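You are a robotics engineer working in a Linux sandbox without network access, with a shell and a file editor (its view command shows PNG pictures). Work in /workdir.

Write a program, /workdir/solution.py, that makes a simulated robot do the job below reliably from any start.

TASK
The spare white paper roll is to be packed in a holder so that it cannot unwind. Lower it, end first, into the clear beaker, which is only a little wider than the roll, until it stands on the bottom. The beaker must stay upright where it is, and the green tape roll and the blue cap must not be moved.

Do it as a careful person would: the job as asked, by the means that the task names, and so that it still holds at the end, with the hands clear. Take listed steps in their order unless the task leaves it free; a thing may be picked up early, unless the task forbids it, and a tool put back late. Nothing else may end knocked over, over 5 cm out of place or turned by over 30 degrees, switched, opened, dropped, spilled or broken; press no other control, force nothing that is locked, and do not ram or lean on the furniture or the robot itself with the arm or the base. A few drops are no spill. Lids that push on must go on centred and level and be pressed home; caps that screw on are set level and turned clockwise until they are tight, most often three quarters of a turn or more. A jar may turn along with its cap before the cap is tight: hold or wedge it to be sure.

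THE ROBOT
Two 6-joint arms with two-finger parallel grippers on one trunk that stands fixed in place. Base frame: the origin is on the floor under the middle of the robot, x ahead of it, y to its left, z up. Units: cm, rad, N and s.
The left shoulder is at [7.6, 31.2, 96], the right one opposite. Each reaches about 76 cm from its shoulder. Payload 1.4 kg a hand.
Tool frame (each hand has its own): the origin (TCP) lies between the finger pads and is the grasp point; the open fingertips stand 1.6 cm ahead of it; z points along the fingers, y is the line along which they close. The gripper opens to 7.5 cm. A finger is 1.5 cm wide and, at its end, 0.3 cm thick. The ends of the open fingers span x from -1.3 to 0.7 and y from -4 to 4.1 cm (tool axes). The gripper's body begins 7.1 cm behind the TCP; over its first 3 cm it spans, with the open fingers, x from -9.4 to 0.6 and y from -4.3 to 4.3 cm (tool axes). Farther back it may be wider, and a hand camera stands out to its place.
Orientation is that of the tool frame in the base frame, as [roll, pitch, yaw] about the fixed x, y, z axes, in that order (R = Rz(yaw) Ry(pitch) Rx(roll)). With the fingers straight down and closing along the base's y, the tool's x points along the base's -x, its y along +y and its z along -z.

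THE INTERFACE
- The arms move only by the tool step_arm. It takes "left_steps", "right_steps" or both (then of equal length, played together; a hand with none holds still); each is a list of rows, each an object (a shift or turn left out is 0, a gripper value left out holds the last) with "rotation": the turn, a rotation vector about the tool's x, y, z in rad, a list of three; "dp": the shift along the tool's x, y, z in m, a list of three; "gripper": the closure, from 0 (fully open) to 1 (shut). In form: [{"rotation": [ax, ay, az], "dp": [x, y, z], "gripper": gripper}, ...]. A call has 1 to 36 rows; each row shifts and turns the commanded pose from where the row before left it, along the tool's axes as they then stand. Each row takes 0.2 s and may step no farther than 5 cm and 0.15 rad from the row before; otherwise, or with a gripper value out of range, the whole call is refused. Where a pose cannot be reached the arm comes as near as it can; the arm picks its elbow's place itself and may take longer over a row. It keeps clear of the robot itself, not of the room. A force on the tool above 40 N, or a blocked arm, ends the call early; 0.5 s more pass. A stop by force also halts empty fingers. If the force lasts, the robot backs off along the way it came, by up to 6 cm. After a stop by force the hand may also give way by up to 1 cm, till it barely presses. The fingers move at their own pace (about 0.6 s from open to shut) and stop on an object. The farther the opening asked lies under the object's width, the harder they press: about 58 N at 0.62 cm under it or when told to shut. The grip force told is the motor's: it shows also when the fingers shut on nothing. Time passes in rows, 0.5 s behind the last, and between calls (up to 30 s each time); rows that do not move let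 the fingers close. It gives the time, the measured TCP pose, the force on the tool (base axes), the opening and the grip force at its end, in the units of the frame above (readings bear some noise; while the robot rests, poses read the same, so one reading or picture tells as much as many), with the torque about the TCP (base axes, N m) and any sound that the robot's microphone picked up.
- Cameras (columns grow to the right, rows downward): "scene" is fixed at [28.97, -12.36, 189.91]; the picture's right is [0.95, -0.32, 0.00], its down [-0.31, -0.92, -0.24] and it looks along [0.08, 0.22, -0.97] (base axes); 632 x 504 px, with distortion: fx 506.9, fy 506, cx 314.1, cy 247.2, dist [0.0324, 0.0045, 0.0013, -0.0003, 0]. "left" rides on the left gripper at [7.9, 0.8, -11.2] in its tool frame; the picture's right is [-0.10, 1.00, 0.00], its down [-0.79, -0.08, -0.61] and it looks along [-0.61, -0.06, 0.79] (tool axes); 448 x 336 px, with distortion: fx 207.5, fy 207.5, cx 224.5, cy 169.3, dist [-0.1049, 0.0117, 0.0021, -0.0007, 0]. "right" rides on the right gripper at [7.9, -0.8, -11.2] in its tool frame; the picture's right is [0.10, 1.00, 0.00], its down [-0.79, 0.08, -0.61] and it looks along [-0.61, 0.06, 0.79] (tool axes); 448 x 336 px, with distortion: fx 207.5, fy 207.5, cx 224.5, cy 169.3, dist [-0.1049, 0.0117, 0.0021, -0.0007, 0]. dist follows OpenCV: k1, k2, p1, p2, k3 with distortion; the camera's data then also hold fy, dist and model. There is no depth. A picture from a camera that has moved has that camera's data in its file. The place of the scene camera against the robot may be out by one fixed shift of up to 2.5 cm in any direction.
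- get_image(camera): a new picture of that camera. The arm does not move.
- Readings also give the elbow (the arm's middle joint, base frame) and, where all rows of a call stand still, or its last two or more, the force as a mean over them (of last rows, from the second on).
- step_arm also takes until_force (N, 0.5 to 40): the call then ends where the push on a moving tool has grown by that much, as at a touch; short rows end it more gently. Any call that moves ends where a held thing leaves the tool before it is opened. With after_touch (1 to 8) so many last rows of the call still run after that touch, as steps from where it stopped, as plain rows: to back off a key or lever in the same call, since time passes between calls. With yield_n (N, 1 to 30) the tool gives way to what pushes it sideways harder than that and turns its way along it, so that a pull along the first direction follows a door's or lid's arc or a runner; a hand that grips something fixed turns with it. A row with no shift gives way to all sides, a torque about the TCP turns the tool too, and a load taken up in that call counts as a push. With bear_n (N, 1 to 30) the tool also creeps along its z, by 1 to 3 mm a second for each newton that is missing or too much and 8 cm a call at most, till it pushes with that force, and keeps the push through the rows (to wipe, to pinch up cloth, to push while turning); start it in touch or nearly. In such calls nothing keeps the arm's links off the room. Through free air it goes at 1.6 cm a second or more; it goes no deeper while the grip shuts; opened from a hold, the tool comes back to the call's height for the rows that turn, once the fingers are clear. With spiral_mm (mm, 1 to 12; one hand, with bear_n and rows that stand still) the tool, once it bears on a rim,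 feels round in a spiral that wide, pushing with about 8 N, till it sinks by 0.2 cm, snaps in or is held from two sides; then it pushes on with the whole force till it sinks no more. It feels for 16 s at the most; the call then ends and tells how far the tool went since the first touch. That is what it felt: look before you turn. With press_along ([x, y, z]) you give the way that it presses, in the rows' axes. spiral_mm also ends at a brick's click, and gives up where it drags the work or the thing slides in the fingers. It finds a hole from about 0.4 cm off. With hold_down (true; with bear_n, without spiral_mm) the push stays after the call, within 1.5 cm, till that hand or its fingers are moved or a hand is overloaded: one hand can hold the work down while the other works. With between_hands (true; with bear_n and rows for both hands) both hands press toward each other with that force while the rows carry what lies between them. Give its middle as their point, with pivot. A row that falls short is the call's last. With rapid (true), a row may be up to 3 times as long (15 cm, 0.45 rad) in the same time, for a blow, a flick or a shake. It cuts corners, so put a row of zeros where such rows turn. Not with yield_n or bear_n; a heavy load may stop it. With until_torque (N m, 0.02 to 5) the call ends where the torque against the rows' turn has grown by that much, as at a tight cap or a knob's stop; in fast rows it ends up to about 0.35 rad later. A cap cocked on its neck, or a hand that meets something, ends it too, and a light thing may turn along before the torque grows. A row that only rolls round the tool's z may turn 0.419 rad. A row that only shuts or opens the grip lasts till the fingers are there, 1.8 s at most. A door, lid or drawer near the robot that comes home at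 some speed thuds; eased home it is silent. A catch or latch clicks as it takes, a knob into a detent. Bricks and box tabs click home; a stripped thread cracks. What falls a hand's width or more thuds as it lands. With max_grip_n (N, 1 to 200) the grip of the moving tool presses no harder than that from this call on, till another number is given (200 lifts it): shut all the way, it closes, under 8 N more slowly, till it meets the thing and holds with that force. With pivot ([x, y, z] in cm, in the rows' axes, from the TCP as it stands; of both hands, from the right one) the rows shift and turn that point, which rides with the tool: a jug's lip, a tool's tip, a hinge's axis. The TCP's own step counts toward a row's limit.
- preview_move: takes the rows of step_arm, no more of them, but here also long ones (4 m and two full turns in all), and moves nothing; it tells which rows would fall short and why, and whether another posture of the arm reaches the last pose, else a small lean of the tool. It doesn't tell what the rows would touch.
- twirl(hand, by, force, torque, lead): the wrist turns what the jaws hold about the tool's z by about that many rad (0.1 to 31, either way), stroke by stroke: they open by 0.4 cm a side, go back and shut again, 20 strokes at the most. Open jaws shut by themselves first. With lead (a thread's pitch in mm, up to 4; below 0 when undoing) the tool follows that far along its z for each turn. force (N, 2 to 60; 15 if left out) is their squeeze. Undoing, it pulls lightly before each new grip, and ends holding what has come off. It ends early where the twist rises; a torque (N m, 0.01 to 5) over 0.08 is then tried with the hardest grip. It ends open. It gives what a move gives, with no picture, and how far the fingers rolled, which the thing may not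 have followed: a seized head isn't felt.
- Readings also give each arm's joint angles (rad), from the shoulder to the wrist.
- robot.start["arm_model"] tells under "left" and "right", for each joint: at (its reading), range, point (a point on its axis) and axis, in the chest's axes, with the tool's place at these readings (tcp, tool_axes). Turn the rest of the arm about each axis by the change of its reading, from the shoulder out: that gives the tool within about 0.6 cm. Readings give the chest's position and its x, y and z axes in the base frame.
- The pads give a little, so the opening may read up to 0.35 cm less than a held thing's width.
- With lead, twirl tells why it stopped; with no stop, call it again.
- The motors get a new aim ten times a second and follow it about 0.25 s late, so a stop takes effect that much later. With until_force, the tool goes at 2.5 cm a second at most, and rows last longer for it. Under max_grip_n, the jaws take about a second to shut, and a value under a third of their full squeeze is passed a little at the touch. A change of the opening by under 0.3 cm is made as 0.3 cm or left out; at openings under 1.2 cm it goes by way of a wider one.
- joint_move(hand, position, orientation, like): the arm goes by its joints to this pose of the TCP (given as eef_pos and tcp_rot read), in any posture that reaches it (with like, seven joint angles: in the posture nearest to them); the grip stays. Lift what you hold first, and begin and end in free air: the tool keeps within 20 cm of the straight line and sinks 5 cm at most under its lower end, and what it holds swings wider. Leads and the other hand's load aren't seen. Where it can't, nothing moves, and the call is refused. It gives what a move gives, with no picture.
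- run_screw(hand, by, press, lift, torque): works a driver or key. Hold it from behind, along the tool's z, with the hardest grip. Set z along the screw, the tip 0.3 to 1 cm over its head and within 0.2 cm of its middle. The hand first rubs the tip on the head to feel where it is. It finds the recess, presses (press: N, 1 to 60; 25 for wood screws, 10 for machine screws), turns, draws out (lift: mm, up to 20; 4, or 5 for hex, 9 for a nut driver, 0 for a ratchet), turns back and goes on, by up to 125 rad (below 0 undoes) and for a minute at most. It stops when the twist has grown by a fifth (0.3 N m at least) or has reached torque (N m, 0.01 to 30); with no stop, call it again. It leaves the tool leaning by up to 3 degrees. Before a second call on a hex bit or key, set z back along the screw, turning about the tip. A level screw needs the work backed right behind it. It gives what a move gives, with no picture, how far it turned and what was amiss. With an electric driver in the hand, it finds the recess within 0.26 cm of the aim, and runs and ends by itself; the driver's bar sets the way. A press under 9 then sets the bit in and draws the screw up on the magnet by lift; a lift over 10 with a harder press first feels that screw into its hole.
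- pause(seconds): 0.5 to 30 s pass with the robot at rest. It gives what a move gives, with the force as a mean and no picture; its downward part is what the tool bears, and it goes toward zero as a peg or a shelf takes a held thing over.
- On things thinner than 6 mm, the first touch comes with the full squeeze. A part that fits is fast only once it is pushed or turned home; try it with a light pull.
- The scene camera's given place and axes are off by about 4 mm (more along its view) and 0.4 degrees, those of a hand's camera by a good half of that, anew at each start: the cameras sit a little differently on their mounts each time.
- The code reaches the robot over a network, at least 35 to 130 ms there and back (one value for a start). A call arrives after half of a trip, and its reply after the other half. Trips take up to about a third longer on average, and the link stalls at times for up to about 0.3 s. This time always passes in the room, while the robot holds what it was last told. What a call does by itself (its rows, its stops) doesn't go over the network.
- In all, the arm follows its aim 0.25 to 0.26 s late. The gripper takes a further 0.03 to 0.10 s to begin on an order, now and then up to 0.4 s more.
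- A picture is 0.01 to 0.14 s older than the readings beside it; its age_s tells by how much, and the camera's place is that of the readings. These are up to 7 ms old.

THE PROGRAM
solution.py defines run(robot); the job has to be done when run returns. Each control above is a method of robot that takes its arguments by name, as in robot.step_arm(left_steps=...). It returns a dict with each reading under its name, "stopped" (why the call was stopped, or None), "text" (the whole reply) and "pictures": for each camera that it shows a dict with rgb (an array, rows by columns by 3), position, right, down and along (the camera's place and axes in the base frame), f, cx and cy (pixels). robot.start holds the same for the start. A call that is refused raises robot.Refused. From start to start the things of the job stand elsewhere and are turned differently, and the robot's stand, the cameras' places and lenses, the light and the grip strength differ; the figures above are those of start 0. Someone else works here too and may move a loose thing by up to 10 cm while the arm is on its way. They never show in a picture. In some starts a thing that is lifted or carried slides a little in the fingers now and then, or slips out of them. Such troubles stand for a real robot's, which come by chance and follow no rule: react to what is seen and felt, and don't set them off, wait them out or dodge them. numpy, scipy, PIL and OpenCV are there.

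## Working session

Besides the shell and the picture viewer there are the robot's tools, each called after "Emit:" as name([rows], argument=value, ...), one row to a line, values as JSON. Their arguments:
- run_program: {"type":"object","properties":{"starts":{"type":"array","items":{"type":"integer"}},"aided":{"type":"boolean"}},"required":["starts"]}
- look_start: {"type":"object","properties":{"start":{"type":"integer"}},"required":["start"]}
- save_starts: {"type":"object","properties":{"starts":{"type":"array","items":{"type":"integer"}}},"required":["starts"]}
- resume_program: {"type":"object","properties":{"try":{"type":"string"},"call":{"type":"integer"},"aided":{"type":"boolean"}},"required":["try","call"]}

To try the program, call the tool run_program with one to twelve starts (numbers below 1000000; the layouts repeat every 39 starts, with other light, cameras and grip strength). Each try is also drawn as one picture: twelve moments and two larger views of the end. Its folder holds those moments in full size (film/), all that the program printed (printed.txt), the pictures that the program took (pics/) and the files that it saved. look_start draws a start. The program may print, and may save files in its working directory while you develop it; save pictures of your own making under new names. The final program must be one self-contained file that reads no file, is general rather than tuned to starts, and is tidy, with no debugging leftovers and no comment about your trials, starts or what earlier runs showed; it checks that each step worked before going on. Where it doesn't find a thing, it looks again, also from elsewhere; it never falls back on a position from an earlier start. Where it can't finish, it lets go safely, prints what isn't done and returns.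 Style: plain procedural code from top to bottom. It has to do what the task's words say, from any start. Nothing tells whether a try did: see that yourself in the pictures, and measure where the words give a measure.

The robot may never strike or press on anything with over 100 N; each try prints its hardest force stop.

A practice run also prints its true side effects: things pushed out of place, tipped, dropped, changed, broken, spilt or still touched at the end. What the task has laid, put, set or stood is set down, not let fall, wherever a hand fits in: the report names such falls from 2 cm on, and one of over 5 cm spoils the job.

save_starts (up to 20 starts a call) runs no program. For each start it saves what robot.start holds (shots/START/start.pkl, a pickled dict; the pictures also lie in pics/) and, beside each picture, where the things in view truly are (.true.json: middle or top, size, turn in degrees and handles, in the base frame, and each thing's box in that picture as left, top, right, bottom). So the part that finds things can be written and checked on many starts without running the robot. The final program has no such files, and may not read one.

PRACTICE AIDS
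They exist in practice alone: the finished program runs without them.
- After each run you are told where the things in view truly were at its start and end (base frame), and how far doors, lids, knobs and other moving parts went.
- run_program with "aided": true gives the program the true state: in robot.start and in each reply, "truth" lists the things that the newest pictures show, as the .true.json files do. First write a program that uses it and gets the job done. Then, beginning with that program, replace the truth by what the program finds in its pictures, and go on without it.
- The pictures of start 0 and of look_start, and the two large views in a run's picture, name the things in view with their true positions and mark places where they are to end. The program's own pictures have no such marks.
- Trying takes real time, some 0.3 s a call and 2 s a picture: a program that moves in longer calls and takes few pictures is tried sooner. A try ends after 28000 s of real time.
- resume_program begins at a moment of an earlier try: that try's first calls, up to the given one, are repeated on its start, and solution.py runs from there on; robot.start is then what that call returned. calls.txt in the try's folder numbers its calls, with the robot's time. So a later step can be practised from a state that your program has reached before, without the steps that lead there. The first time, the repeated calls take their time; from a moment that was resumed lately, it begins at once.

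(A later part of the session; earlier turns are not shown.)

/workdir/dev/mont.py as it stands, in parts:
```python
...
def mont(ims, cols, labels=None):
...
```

```bash
cd /workdir; ls; ls dev runs; wc -l dev/*.py; cat dev/vis.py
```

```text
dev
pics
runs
shots
solution.py
start0
dev:
b.png
crops.py
e1.py
e2.py
e3.py
e4.py
f1.py
f2.py
geo.py
ho.py
kin.py
lib.py
m.png
m2.png
mont.py
r.png
t_scene.py
vis.py

runs:
003_start14
004_start27
005_start27
005_start3
006_start3
   13 dev/crops.py
   24 dev/e1.py
   32 dev/e2.py
   15 dev/e3.py
   31 dev/e4.py
   20 dev/f1.py
   24 dev/f2.py
   14 dev/geo.py
   39 dev/ho.py
   33 dev/kin.py
   74 dev/lib.py
   14 dev/mont.py
    9 dev/t_scene.py
  150 dev/vis.py
  492 total
import cv2
import numpy as np
from scipy.spatial.transform import Rotation

BENCH_Z = 90.0
ROLL_R, ROLL_H, CORE_R = 2.75, 5.7, 0.65
RIM_R, WALL_R, BEAKER_H, FLOOR_H = 3.42, 3.45, 9.5, 0.4
UP = np.array([0.0, 0.0, 1.0])
BLURS = (2.2, 1.2, 0.6)

def unit(v):
    return v / np.linalg.norm(v, axis=-1, keepdims=True)

def make_view(picture, position=None, axes=None):
    rgb = picture["rgb"].astype(np.float32)
    given = np.array([picture["right"], picture["down"], picture["along"]], float)
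    return {"images": {b: cv2.GaussianBlur(rgb, (0, 0), b) for b in BLURS},
            "position": np.array(picture["position"], float) if position is None else position,
            "axes": given if axes is None else axes,
            "f": np.array([picture["f"], picture.get("fy", picture["f"])]),
            "c": np.array([picture["cx"], picture["cy"]]),
            "dist": np.array(picture.get("dist", np.zeros(5)), float)}

def project(view, points):
    p = ((points - view["position"]) @ view["axes"].T).astype(np.float32)
    depth = np.maximum(p[..., 2], 0.1)
    x, y = np.clip(p[..., 0] / depth, -3, 3), np.clip(p[..., 1] / depth, -3, 3)
    k1, k2, p1, p2, k3 = view["dist"].tolist()
    r2 = x * x + y * y
    k = 1 + r2 * (k1 + r2 * (k2 + r2 * k3))
    u = x * k + 2 * p1 * x * y + p2 * (r2 + 2 * x * x)
    v = y * k + p1 * (r2 + 2 * y * y) + 2 * p2 * x * y
    return (np.stack([u, v], -1) * view["f"] + view["c"]).astype(np.float32)

def colours(view, blur, pixels):
    return cv2.remap(view["images"][blur], pixels, None, cv2.INTER_LINEAR, borderMode=cv2.BORDER_REPLICATE)

def across(view, blur, line, reach):
    """colours on, and to either side of, each piece of the polylines (n, m, 3)"""
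    px = project(view, line)
    mid, along = (px[:, 1:] + px[:, :-1]) / 2, px[:, 1:] - px[:, :-1]
    normal = along[..., ::-1] * np.float32([1, -1]) / (np.linalg.norm(along, axis=-1, keepdims=True) + 1e-6)
    height, width = view["images"][blur].shape[:2]
    seen = (mid > 1).all(-1) & (mid < [width - 2, height - 2]).all(-1)
    return [colours(view, blur, mid + np.float32(k * reach) * normal) for k in (-1, 0, 1)], seen

def strength(d):
    return np.log1p(np.maximum(d, 0) / 8)

def dist(a, b):
    return np.sqrt(((a - b) ** 2).mean(-1))

def edge(view, blur, line):
    (a, _, b), seen = across(view, blur, line, blur + 0.3)
    return strength(dist(a, b)) * seen

def ring_frame(view, centre, axis):
    to_cam = view["position"] - centre
    rise = (to_cam * axis).sum(-1, keepdims=True)
    flat = to_cam - rise * axis + 1e-6
    near = unit(flat)
    return near, np.cross(axis, near), rise, np.linalg.norm(flat, axis=-1, keepdims=True)

def ring(centre, near, side, radius, angles):
    return centre[:, None] + np.asarray(radius)[..., None] * (np.cos(angles)[..., None] * near[:, None] + np.sin(angles)[..., None] * side[:, None])

def roll_lines(view, centre, axis):
    near, side, rise, away = ring_frame(view, centre, axis)
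    flip = np.where(rise < 0, -1, 1)
    axis, rise = axis * flip, rise * flip
    half = np.arccos(np.minimum(ROLL_R / away, 0.999))
    t = np.linspace(-1, 1, 17)
    top, foot = centre + axis * ROLL_H / 2, centre - axis * ROLL_H / 2
    top_near, foot_near = ring(top, near, side, ROLL_R, half * t), ring(foot, near, side, ROLL_R, half * t)
    top_far = ring(top, near, side, ROLL_R, np.pi + (np.pi - half) * t)
    s = np.linspace(0, 1, 17)[:, None]
    sides = [top_near[:, k, None] * s + foot_near[:, k, None] * (1 - s) for k in (0, -1)]
    facing = (rise - ROLL_H / 2) / np.hypot(rise - ROLL_H / 2, away)
    return top, top_near, top_far, foot_near, sides, facing[:, 0], near, side

def roll_score(view, blur, centre, axis):
    top, top_near, top_far, foot_near, sides, facing, near, side = roll_lines(view, centre, axis)
    face = np.clip(facing / 0.1, 0, 1)
    wall = np.clip((1 - facing ** 2) / 0.3, 0.1, 1)
    e = lambda line: edge(view, blur, line).mean(1)
    outline = (e(top_near) + face * e(top_far) + e(foot_near) + wall * (e(sides[0]) + e(sides[1]))) / (2 + face + 2 * wall)
    # the wall is plain and pale
    s = np.linspace(0.15, 0.85, 5)[:, None, None]
    grid = top_near[:, None, 3:-3:2] * s + foot_near[:, None, 3:-3:2] * (1 - s)
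    c = colours(view, blur, project(view, grid.reshape(len(centre), -1, 3))).reshape(*grid.shape)
    rough = strength(dist(c[:, 1:], c[:, :-1]) - 4).mean((1, 2))
    tint = (1 - c.min(-1) / (c.max(-1) + 10)).mean((1, 2))
    # the face is white round a dark core
    angles = np.linspace(0, 2 * np.pi, 10, endpoint=False)[None]
    paper = colours(view, blur, project(view, ring(top, near, side, 1.8, angles))).min(-1)
    core = colours(view, blur, project(view, top[:, None])).mean((1, 2))
    hole = np.clip(1 - core / (paper.min(1) + 10), 0, 0.6)
    return outline - 0.6 * wall * rough - 2 * wall * np.maximum(tint - 0.3, 0) + 1.5 * np.clip(facing / 0.4, 0, 1) * hole

def best_fit(score, spread, tries=4000):
    rng = np.random.default_rng(0)
    spread = np.array(spread, float)
    x = rng.uniform(-1, 1, (tries, len(spread))) * spread
    cost = lambda x: 0.05 * ((x / spread) ** 2).sum(1) + (np.abs(x) > 1.3 * spread).any(1)
    for blur, size, rounds in zip(BLURS, (200, 120, 60), (12, 18, 25)):
        s = np.concatenate([score(blur, part) for part in np.array_split(x, len(x) // 2000 + 1)]) - cost(x)
        keep = np.argsort(-s)[:size]
        x, s = x[keep], s[keep]
        for _ in range(rounds):
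            lead = np.argsort(-s)[rng.integers(size // 3, size=size)]
            a, b = rng.integers(size, size=(2, size))
            trial = x + rng.uniform(0, 0.8, (size, 1)) * (x[lead] - x) + rng.uniform(0.1, 0.7, (size, 1)) * (x[a] - x[b])
            trial += rng.normal(0, 0.004 * blur, x.shape) * spread
            t = score(blur, trial) - cost(trial)
            x[t > s], s[t > s] = trial[t > s], t[t > s]
    return x[s.argmax()], s.max()

def fit_pose(score, view, centre, axis, shift, lean, tries=4000):
    u = unit(np.cross(axis, view["axes"][0]+.01)); tilts = np.array([u, np.cross(axis, u)])
    pose = lambda x: (centre + x[:, :3], unit(axis + x[:, 3:] @ tilts))
    x, s = best_fit(lambda blur, x: score(view, blur, *pose(x)), [*np.broadcast_to(shift, 3), lean, lean], tries)
    c, a = pose(x[None])
    return c[0], a[0], s

def rim_lines(view, centre, axis):
    near, side, rise, away = ring_frame(view, centre, axis)
    rim = ring(centre, near, side, RIM_R, np.linspace(-np.pi, np.pi, 49)[None])
    half = np.arccos(np.minimum(WALL_R / away, 0.999))
    ends = ring(centre, near, side, WALL_R, half * [-1, 1])
    down = np.linspace(0.8, 8.5, 17)[:, None] * axis[:, None]
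    return rim, [ends[:, k, None] - down for k in (0, 1)], (rise / np.hypot(rise, away))[:, 0]

def beaker_score(view, blur, centre, axis):
    rim, sides, facing = rim_lines(view, centre, axis)
    (a, m, b), seen = across(view, blur, rim, 1.2 + 1.3 * blur)
    dark = np.minimum(a.mean(-1), b.mean(-1)) - m.mean(-1)
    line = (strength(dark) + 0.5 * strength(np.minimum(dist(a, m), dist(b, m)))) * seen
    wall = np.clip((0.7 - facing ** 2) / 0.4, 0, 1)
    return line.mean(1) + 0.25 * wall * sum(edge(view, blur, s).mean(1) for s in sides)

def scan(score, view, z, step):
    x, y = np.meshgrid(np.arange(35, 95, step), np.arange(-40, 56, step))
    spots = np.column_stack([x.ravel(), y.ravel(), np.full(x.size, z)])
    s = np.concatenate([score(view, BLURS[1], part, np.tile(UP, (len(part), 1))) for part in np.array_split(spots, len(spots) // 2000 + 1)])
    fits = []
    for _ in range(4):
        spot = spots[s.argmax()]
        s[np.linalg.norm(spots - spot, axis=1) < 4] = -np.inf
        fits.append(fit_pose(score, view, spot, UP, [0.8, 0.8, 0.01], 0.001, 400))
    return sorted(fits, key=lambda f: -f[2])
```

```bash
cd /workdir; cat dev/lib.py; cat dev/ho.py; cat dev/geo.py; cat dev/mont.py; cat dev/t_scene.py
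```

```text
import numpy as np, pickle, cv2
from scipy.spatial.transform import Rotation as Rot
np.set_printoptions(precision=2,suppress=True,linewidth=160)
LOG=[]
def axes(head,pitch,roll=0):
    h,a=np.radians(head),np.radians(pitch)
    z=np.array([np.cos(a)*np.cos(h),np.cos(a)*np.sin(h),-np.sin(a)]);y=np.array([-np.sin(h),np.cos(h),0])
    return np.column_stack([np.cross(y,z),y,z])@Rot.from_rotvec([0,0,np.radians(roll)]).as_matrix()
def pose(r,h): return np.array(r[h+'_eef_pos'],float),Rot.from_euler('xyz',r[h+'_tcp_rot']).as_matrix()
def rows(p0,R0,p1,R1,step=3.0,turn=0.1,n=None):
    rv=Rot.from_matrix(R0.T@R1).as_rotvec()
    n=n or max(1,int(np.ceil(max(np.linalg.norm(p1-p0)/step,np.linalg.norm(rv)/turn))))
    out=[];R=R0
    for i in range(n):
        out.append({'dp':(R.T@(p1-p0)/n/100).tolist(),'rotation':(rv/n).tolist()});R=R@Rot.from_rotvec(rv/n).as_matrix()
    return out
class S: pass
def init(robot):
    S.robot=robot;S.r=robot.start;S.cmd={h:pose(S.r,h) for h in('left','right')}
def report(h,tag=''):
    p,R=pose(S.r,h);c,Rc=S.cmd[h]
    print(tag,h,'t',S.r['time'],'pos',p,'err',p-c,'rot err',np.degrees(Rot.from_matrix(R@Rc.T).as_rotvec()),'F',S.r[h+'_force'],'w',S.r[h+'_gripper_width'],S.r[h+'_grasp_force'],'q',S.r[h+'_joint angles'],'stop',S.r['stopped'])
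def go(h,p,R=None,step=3.0,turn=0.1,**kw):
    p=np.array(p,float);R=S.cmd[h][1] if R is None else R
    rs=rows(*S.cmd[h],p,R,step,turn)
    for i in range(0,len(rs),36): S.r=S.robot.step_arm(**{h+'_steps':rs[i:i+36]},**kw)
    S.cmd[h]=(p,R);report(h);return S.r
def grip(h,g,**kw):
    S.r=S.robot.step_arm(**{h+'_steps':[{'gripper':g}]},**kw);report(h,'grip')
def snap(cam,tag=''):
    r=S.robot.get_image(camera=cam)
    LOG.append(dict(tag=tag,cam=cam,pic=r['pictures'][cam],r={k:v for k,v in r.items() if k!='pictures'},last={k:v for k,v in S.r.items() if k!='pictures'}))
    pickle.dump(LOG,open('log.pkl','wb'))
    return r
def rel(h,p,R,step=3.0,turn=0.1,quiet=False,**kw):
    p0,R0=pose(S.r,h);rs=rows(p0,R0,np.array(p,float),R,step,turn)
    for i in range(0,len(rs),36): S.r=S.robot.step_arm(**{h+'_steps':rs[i:i+36]},**kw)
    S.cmd[h]=(np.array(p,float),R)
    if not quiet: report(h)
    for l in S.r['text'].split('\n'):
        if 'reach' in l: print('   ',l)
def servo(h,p,R,n=3,**kw):
    for i in range(n):
        rel(h,p,R,quiet=i<n-1,**kw)
def shift(h,d,**kw):
    p0,R0=pose(S.r,h);rel(h,p0+d,R0,quiet=True,**kw);return pose(S.r,h)[0]-p0
def thing(r,name):
    return [t for t in r['truth'] if t['name']==name][0]
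BASE={'left':np.array([6,30.]),'right':np.array([6,-30.])}
def head(h,p): d=np.array(p[:2])-BASE[h];return np.degrees(np.arctan2(d[1],d[0]))
def fk(h,q,jac=False):
    m=S.robot.start['arm_model'][h] if not hasattr(S,'model') else S.model[h]
    R=np.eye(3);t=np.zeros(3);ax=[];pt=[]
    for p,a,q0,qq in zip(m['point'],m['axis'],m['at'],q):
        a=np.array(a,float);p=np.array(p,float);n=np.linalg.norm(a);a=a/n if n>.5 else a
        ax.append(R@a);pt.append(R@p+t)
        r=Rot.from_rotvec(a*(qq-q0)).as_matrix();t=t+R@(p-r@p);R=R@r
    P=R@np.array(m['tcp'])+t;U,_,V=np.linalg.svd(R@np.array(m['tool_axes']).T);A=U@V
    if jac: return P+[0,0,96],A,np.array([np.r_[np.cross(a,P-p),a*20] for a,p in zip(ax,pt)]).T
    return P+[0,0,96],A
def ik(h,p,R,q):
    q=np.array(q,float)
    for i in range(40):
        P,A,J=fk(h,q,True);e=np.r_[p-P,20*Rot.from_matrix(R@A.T).as_rotvec()]
        if np.linalg.norm(e)<1e-4:break
        d=J.T@np.linalg.solve(J@J.T+.05*np.eye(6),e);q+=d*min(1,.3/np.abs(d).max())
    return q
def meas(h): return ik(h,*pose(S.r,h),S.r[h+'_joint angles'])
def goq(h,q,n=None,hold=0):
    p,R=fk(h,q);rs=rows(*S.cmd[h],p,R,n=n)+[{}]*hold
    S.r=S.robot.step_arm(**{h+'_steps':rs});S.cmd[h]=(p,R)
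    if 'reach' in S.r['text']: print('UNREACH')
def jmove(h,p,R):
    S.r=S.robot.joint_move(hand=h,position=list(map(float,p)),orientation=Rot.from_matrix(R).as_euler('xyz').tolist());S.cmd[h]=(np.array(p,float),R)
import numpy as np
from scipy.spatial.transform import Rotation as Rot
np.set_printoptions(precision=2,suppress=True,linewidth=160)
LO=np.array([-1.5,-1.536,.24,-1.536,-1.536,-2.059]);HI=np.array([1.5,2.059,3.054,1.536,1.536,2.059])
def ik(side,p,R):
    w=p-4.4*R[:,0]-16.63*R[:,2]-[6,30*side,96]
    q1=np.arctan2(w[1],w[0]);A=Rot.from_rotvec([0,0,-q1]).as_matrix()@R
    pit=np.arctan2(-A[2,2],A[0,2]);q5=np.arcsin(A[1,2])
    down=np.array([-np.sin(pit),0,-np.cos(pit)])
    q6=np.arctan2(-down@A[:,1],down@A[:,0])
    r=np.hypot(w[0],w[1])-2-7.4*np.cos(pit);z=w[2]+7.4*np.sin(pit)
    c=(r*r+z*z-26.4**2-25.22**2)/(2*26.4*25.22)
    b=np.arccos(np.clip(c,-1,1))
    q2=np.arctan2(r,z)-np.arctan2(25.22*np.sin(b),26.4+25.22*np.cos(b));q3=b+.2402
    return np.array([q1,q2,q3,pit+np.pi/2-q2-q3,q5,q6])
def frame(axis,y,pitch):
    a=np.radians(pitch);f=np.cross(axis,y)
    return np.column_stack([np.cos(a)*axis-np.sin(a)*f,y,np.sin(a)*axis+np.cos(a)*f])
if __name__=='__main__':
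  res=[]
  for x in (40,45,50,55):
   for y in (-6,0,6):
    for z in (110,115,120):
     for tau in (0,15,30,45,60):
      for ang in range(-60,41,5):
        T=Rot.from_rotvec([0,np.radians(tau),0]).as_matrix()
        ax=T@[np.cos(np.radians(ang)),np.sin(np.radians(ang)),0];n=T@[0,0,1.]
        H=np.array([x,y,z],float);m=9;qs=[]
        for b in (35,70):
            R=frame(ax,n,b);q=ik(1,H-2*ax,R);m=min(m,(q-LO).min(),(HI-q).min());qs.append(q)
        for a in (0,35):
            R=frame(-ax,n,a)
            for back in (0,7):
                q=ik(-1,H+2.5*ax-back*R[:,2],R);m=min(m,(q-LO).min(),(HI-q).min());qs.append(q)
        res.append((m,x,y,z,tau,ang,qs))
  res.sort(key=lambda r:-r[0])
  for tau in (0,15,30,45,60):
    for r in [r for r in res if r[4]==tau][:4]: print(np.round(r[0],2),r[1:6])
  print(np.array(res[0][6]))
import numpy as np, cv2, pickle
from scipy.spatial.transform import Rotation as Rot
def K(c): return np.array([[c['f'],0,c['cx']],[0,c.get('fy',c['f']),c['cy']],[0,0,1.]])
def rays(c,uv):
    n=cv2.undistortPointsIter(np.array(uv,float).reshape(-1,1,2),K(c),np.array(c['dist'],float),None,None,(3,30,1e-9)).reshape(-1,2)
    return n[:,:1]*c['right']+n[:,1:]*c['down']+c['along']
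def proj(c,P):
    Q=(np.array(P,float).reshape(-1,3)-c['position'])@np.array([c['right'],c['down'],c['along']]).T
    return cv2.projectPoints(Q,np.zeros(3),np.zeros(3),K(c),np.array(c['dist'],float))[0].reshape(-1,2)
def pose(r,h): return np.array(r[h+'_eef_pos'],float),Rot.from_euler('xyz',r[h+'_tcp_rot']).as_matrix()
def intool(c,p,R):
    d=dict(c);d['position']=R.T@(c['position']-p)
    for k in('right','down','along'): d[k]=R.T@c[k]
    return d
import sys, cv2, numpy as np
def mont(ims, cols, labels=None):
    h=max(i.shape[0] for i in ims); w=max(i.shape[1] for i in ims)
    rows=(len(ims)+cols-1)//cols
    M=np.zeros((rows*h,cols*w,3),np.uint8)
    for k,i in enumerate(ims):
        i=i.copy()
        if labels: cv2.putText(i,str(labels[k]),(3,16),0,0.55,(0,255,255),2)
        M[k//cols*h:k//cols*h+i.shape[0],k%cols*w:k%cols*w+i.shape[1]]=i
    return M
if __name__=='__main__':
    out=sys.argv[1]; cols=int(sys.argv[2]); sc=float(sys.argv[3])
    ims=[cv2.resize(cv2.imread(f),None,fx=sc,fy=sc,interpolation=cv2.INTER_CUBIC if sc>1 else cv2.INTER_AREA) for f in sys.argv[4:]]
    cv2.imwrite(out,mont(ims,cols,[f[-24:-4] for f in sys.argv[4:]]))
import sys,pickle,json,time;sys.path.insert(0,'dev')
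from vis import *
np.set_printoptions(precision=2,suppress=True,linewidth=160)
for i in range(int(sys.argv[1]),39,2):
    s=pickle.load(open(f'shots/{i}/start.pkl','rb'));T=json.load(open(f'shots/{i}/pics/000_scene.true.json'))['things']
    v=make_view(s['pictures']['scene']);t0=time.time()
    r=scan(roll_score,v,92.85,.7);t1=time.time();b=scan(beaker_score,v,99.5,.4)
    y=np.radians(T[1]['yaw']);tb=np.array(T[1]['centre'][:2])+.2*np.array([np.cos(y),np.sin(y)])
    print(i,'roll err',r[0][0][:2]-T[0]['centre'][:2],np.array([f[2] for f in r]),'beaker err',b[0][0][:2]-tb,np.array([f[2] for f in b]),'%.1f %.1f'%(t1-t0,time.time()-t1),flush=True)
```

View /workdir/start0/pics/000_scene.png

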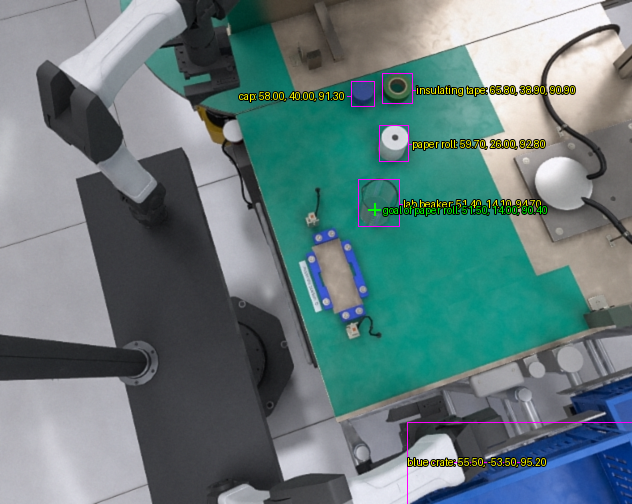

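```bash
cd /workdir; python3 - <<'E'
import pickle,numpy as np,sys
sys.path.insert(0,'dev')
from mont import mont
import cv2
ims=[];lab=[]
for run in ('003_start14','004_start27'):
    L=pickle.load(open(f'runs/{run}/log.pkl','rb'))
    for k,e in enumerate(L):
        print(run,k,e['tag'],e['cam'],[t['name'] for t in e['r'].get('truth',[])], e['last'].get(e['cam']+'_eef_pos'))
        if e['cam']!='scene':
            ims.append(e['pic']['rgb'][...,::-1].copy());lab.append(f'{run[:3]} {k} {e["tag"]}')
cv2.imwrite('dev/m.png',mont(ims,4,lab))
print(L[0]['r']['truth'])
E
cat dev/e2.py; cat dev/f1.py dev/f2.py
```

```text
003_start14 0  right ['paper roll', 'lab beaker', 'insulating tape', 'cap'] [41.88, -8.28, 115.16]
003_start14 1  scene ['paper roll', 'lab beaker', 'insulating tape', 'cap'] None
003_start14 2  left ['paper roll', 'lab beaker', 'insulating tape', 'cap'] [48.03, 10.43, 112.04]
003_start14 3  right ['paper roll', 'lab beaker', 'insulating tape', 'cap'] [42.31, -9.96, 114.35]
003_start14 4  right ['paper roll', 'lab beaker', 'insulating tape', 'cap'] [42.22, -9.73, 114.38]
003_start14 5  left ['paper roll', 'lab beaker', 'insulating tape', 'cap'] [44.55, -2.78, 106.74]
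003_start14 6  right ['paper roll', 'lab beaker', 'insulating tape', 'cap'] [41.98, -9.01, 114.66]
003_start14 7  left ['paper roll', 'lab beaker', 'insulating tape', 'cap'] [43.87, -3.82, 106.76]
003_start14 8  right ['paper roll', 'lab beaker', 'insulating tape', 'cap'] [42.1, -9.64, 114.46]
003_start14 9  scene ['paper roll', 'lab beaker', 'insulating tape', 'cap'] None
003_start14 10  right ['paper roll', 'lab beaker', 'insulating tape', 'cap'] [42.29, -8.29, 115.45]
003_start14 11  scene ['paper roll', 'lab beaker', 'insulating tape', 'cap'] None
003_start14 12  right ['paper roll', 'lab beaker', 'insulating tape', 'cap'] [78.76, -8.97, 105.55]
003_start14 13  scene ['paper roll', 'lab beaker', 'insulating tape', 'cap'] None
004_start27 0 far left ['paper roll', 'lab beaker', 'insulating tape', 'cap', 'blue crate'] [48.42, 14.12, 107.34]
004_start27 1 pre left ['paper roll', 'lab beaker', 'insulating tape', 'cap', 'blue crate'] [49.72, 13.8, 100.13]
004_start27 2 above left ['paper roll', 'lab beaker', 'insulating tape', 'cap', 'blue crate'] [54.79, 11.94, 98.31]
004_start27 3 at left ['paper roll', 'lab beaker', 'insulating tape', 'cap', 'blue crate'] [54.59, 12.02, 95.26]
004_start27 4  scene ['paper roll', 'lab beaker', 'insulating tape', 'cap', 'blue crate'] None
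004_start27 5 held left ['paper roll', 'lab beaker', 'insulating tape', 'cap', 'blue crate'] [54.57, 11.91, 95.26]
004_start27 6 held scene ['paper roll', 'lab beaker', 'insulating tape', 'cap', 'blue crate'] None
004_start27 7 lift left ['paper roll', 'lab beaker', 'insulating tape', 'cap', 'blue crate'] [53.9, 12.27, 95.57]
004_start27 8 lift left ['paper roll', 'lab beaker', 'insulating tape', 'cap', 'blue crate'] [53.7, 12.43, 106.2]
004_start27 9  left ['paper roll', 'lab beaker', 'insulating tape', 'cap', 'blue crate'] [53.7, 12.43, 106.2]
004_start27 10 back10 left ['paper roll', 'lab beaker', 'insulating tape', 'cap', 'blue crate'] [52.03, 6.41, 109.49]
004_start27 11 back5 left ['paper roll', 'lab beaker', 'insulating tape', 'cap', 'blue crate'] [56.63, 4.19, 108.02]
004_start27 12 over2 left ['paper roll', 'lab beaker', 'insulating tape', 'cap', 'blue crate'] [61.01, 2.06, 106.0]
004_start27 13 over2 scene ['paper roll', 'lab beaker', 'insulating tape', 'cap', 'blue crate'] None
004_start27 14 dz1 left ['paper roll', 'lab beaker', 'insulating tape', 'cap', 'blue crate'] [60.87, 1.88, 106.03]
004_start27 15 dz1 left ['paper roll', 'lab beaker', 'insulating tape', 'cap', 'blue crate'] [61.02, 1.76, 107.11]
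004_start27 16 dz0 left ['paper roll', 'lab beaker', 'insulating tape', 'cap', 'blue crate'] [60.98, 1.75, 103.54]
004_start27 17 dz-1 left ['paper roll', 'lab beaker', 'insulating tape', 'cap', 'blue crate'] [61.11, 1.6, 104.72]
004_start27 18 dz-2 left ['paper roll', 'lab beaker', 'insulating tape', 'cap', 'blue crate'] [60.95, 1.57, 102.81]
004_start27 19 dz-3 left ['paper roll', 'lab beaker', 'insulating tape', 'cap', 'blue crate'] [60.96, 1.54, 102.49]
004_start27 20 dz-4 left ['paper roll', 'lab beaker', 'insulating tape', 'cap', 'blue crate'] [61.17, 1.4, 101.78]
004_start27 21 dz-4.5 left ['paper roll', 'lab beaker', 'insulating tape', 'cap', 'blue crate'] [61.04, 1.58, 101.69]
004_start27 22 low scene ['paper roll', 'lab beaker', 'insulating tape', 'cap', 'blue crate'] None
004_start27 23 released left ['paper roll', 'lab beaker', 'insulating tape', 'cap', 'blue crate'] [61.12, 1.51, 101.88]
004_start27 24 up left ['paper roll', 'lab beaker', 'insulating tape', 'cap', 'blue crate'] [60.28, 1.94, 104.64]
004_start27 25 end left ['paper roll', 'lab beaker', 'insulating tape', 'cap', 'blue crate'] [49.92, 7.25, 107.76]
004_start27 26 end scene ['paper roll', 'lab beaker', 'insulating tape', 'cap', 'blue crate'] None
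[{'name': 'paper roll', 'centre': [55.1, 11.8, 92.8], 'size': [5.5, 5.5, 5.7], 'yaw': 44.0, 'tilt': 0, 'foot_top_z': [90.0, 95.7]}, {'name': 'lab beaker', 'centre': [61.5, 1.7, 94.7], 'size': [7.5, 7.1, 9.5], 'yaw': -97.0, 'tilt': 0, 'foot_top_z': [90.0, 99.5]}, {'name': 'insulating tape', 'centre': [65.4, 13.7, 90.9], 'size': [6.2, 6.2, 1.9], 'yaw': -68.0, 'tilt': 0, 'foot_top_z': [90.0, 91.9]}, {'name': 'cap', 'centre': [58.0, 24.5, 91.3], 'size': [4.7, 4.7, 2.6], 'yaw': -90.0, 'tilt': 0, 'foot_top_z': [90.0, 92.6]}, {'name': 'blue crate', 'centre': [55.5, -48.5, 95.2], 'size': [30.0, 40.0, 14.8], 'yaw': -90.0, 'tilt': 0, 'foot_top_z': [87.8, 102.6]}]
def run(robot):
    init(robot);h='left'
    roll=np.array(thing(S.r,'paper roll')['centre']);bk=np.array(thing(S.r,'lab beaker')['centre'])
    p,R=pose(S.r,h);rel(h,[p[0],p[1],102],R)
    al=30
    R=axes(head(h,roll),al);f=R[:,1]@np.array([[0,-1,0],[1,0,0],[0,0,0]])
    G=np.array([0,0,0.6]);top=np.array([*roll[:2],95.7-0.6])
    rel(h,top-R@G-6*f+[0,0,12],axes(head(h,roll),45));snap(h,'far')
    servo(h,top-R@G-5*f+[0,0,5],R);snap(h,'pre')
    for d in ([0,0,-.2],[0,0,.2],[.2,0,0],[-.2,0,0],[0,.2,0],[0,-.2,0]):
        print(d,[shift(h,d).round(2).tolist() for i in range(7)])
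    servo(h,top-R@G+[0,0,3],R);snap(h,'above')
    servo(h,top-R@G,R);snap(h,'at');snap('scene')
    grip(h,1);snap(h,'held')
    def show(tag,cam='scene'):
        r=snap(cam,tag);t=thing(r,'paper roll');p,R=pose(S.r,h)
        print('   ',tag,'roll',t['centre'],'tilt',t['tilt'],'yaw',t['yaw'],'in tool',R.T@(t['centre']-p))
    show('held')
    shift(h,[0,0,3]);show('lift',h)
    shift(h,[0,0,10]);show('lift',h)
    t=thing(snap(h),'paper roll');p,R=pose(S.r,h);C=R.T@(t['centre']-p)
    R=axes(head(h,bk),al);f=R[:,1]@np.array([[0,-1,0],[1,0,0],[0,0,0]])
    c=np.array([*bk[:2],99.5+2.85])
    servo(h,c-R@C-10*f+[0,0,5],R);show('back10',h)
    servo(h,c-R@C-5*f+[0,0,3],R);show('back5',h)
    servo(h,c-R@C+[0,0,2],R);show('over2',h);show('over2')
    for dz in (1,1,0,-1,-2,-3,-4,-4.5):
        t=thing(LOG[-1]['r'],'paper roll')
        shift(h,c+[0,0,dz]-t['centre']);report(h);show('dz%s'%dz,h)
    show('low');print(thing(LOG[-1]['r'],'lab beaker'))
    grip(h,0.18);show('released',h);print(S.r['text'])
    shift(h,[0,0,4]);show('up',h);shift(h,-12*f+[0,0,4]);show('end',h);show('end')
import sys;sys.path.insert(0,'dev')
from geo import *
L=pickle.load(open('runs/003_start14/log.pkl','rb'))
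for i,l in enumerate(L): print(i,l['cam'],l['last']['left_gripper_width'],l['r'].get('truth'))
def ortho(c,f,u,v,s=60):
    U,V=np.meshgrid(np.arange(u[0],u[1],1/s),np.arange(v[0],v[1],1/s))
    uv=proj(c,f(U.ravel(),V.ravel())).reshape(*U.shape,2).astype(np.float32)
    im=cv2.remap(c['rgb'][...,::-1],uv[...,0],uv[...,1],cv2.INTER_CUBIC)
    im=(255*(im/255.)**0.6).astype(np.uint8)
    for a in range(int(u[0]),int(u[1])+1):
        x=int((a-u[0])*s);cv2.line(im,(x,0),(x,9999),(0,0,255) if a==0 else (0,160,160),1);cv2.putText(im,str(a),(x+2,12),0,.45,(0,255,255),1)
    for a in range(int(v[0]),int(v[1])+1):
        x=int((a-v[0])*s);cv2.line(im,(0,x),(9999,x),(0,0,255) if a==0 else (0,160,160),1);cv2.putText(im,str(a),(2,x+12),0,.45,(0,255,255),1)
    return im
l=L[0];c=intool(l['pic'],*pose(l['last'],'right'));print({k:c[k] for k in('position','right','down','along')})
a=ortho(c,lambda u,v:np.c_[0.6+0*u,u,v],(-7,7),(-8,3))
b=ortho(c,lambda u,v:np.c_[u,-3.75+0*u,v],(-8,2),(-8,3))
l=L[4];c=intool(l['pic'],*pose(l['last'],'left'));print(c['position'])
d=ortho(c,lambda u,v:np.c_[u,-2.9+0*u,v],(-10,10),(-14,4),36)
cv2.imwrite('dev/m.png',np.hstack([a,b]));cv2.imwrite('dev/m2.png',d)
import sys;sys.path.insert(0,'dev')
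from geo import *
from mont import mont
np.set_printoptions(precision=2,suppress=True,linewidth=160)
def ortho(c,f,u,v,s=40):
    U,V=np.meshgrid(np.arange(u[0],u[1],1/s),np.arange(v[0],v[1],1/s))
    uv=proj(c,f(U.ravel(),V.ravel())).reshape(*U.shape,2).astype(np.float32)
    return cv2.remap(c['rgb'][...,::-1],uv[...,0],uv[...,1],cv2.INTER_CUBIC)
def grid(im,u,v,s):
    im=(255*(im/255.)**0.6).astype(np.uint8)
    for a in range(int(u[0]),int(u[1])+1):
        x=int((a-u[0])*s);cv2.line(im,(x,0),(x,9999),(0,0,255) if a==0 else (0,160,160),1);cv2.putText(im,str(a),(x+2,12),0,.45,(0,255,255),1)
    for a in range(int(v[0]),int(v[1])+1):
        x=int((a-v[0])*s);cv2.line(im,(0,x),(9999,x),(0,0,255) if a==0 else (0,160,160),1);cv2.putText(im,str(a),(2,x+12),0,.45,(0,255,255),1)
    return im
out=[]
for h in('left','right'):
    P=[];A=[];B=[]
    for i in range(39):
        s=pickle.load(open(f'shots/{i}/start.pkl','rb'));c=intool(s['pictures'][h],*pose(s,h));P.append(np.r_[c['position'],c['along'],c['f'],c['cx'],c['cy'],c['dist'][0],s[h+'_gripper_width']])
        A.append(ortho(c,lambda u,v:np.c_[0.45-0.14*v,u,v],(-7,7),(-7,3),64))
    P=np.array(P);print(h,P.mean(0),P.std(0))
    out.append(grid(np.median(A,0),(-7,7),(-7,3),64));out.append(grid(np.mean(A,0),(-7,7),(-7,3),64))
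cv2.imwrite('dev/m.png',mont(out,2))
```

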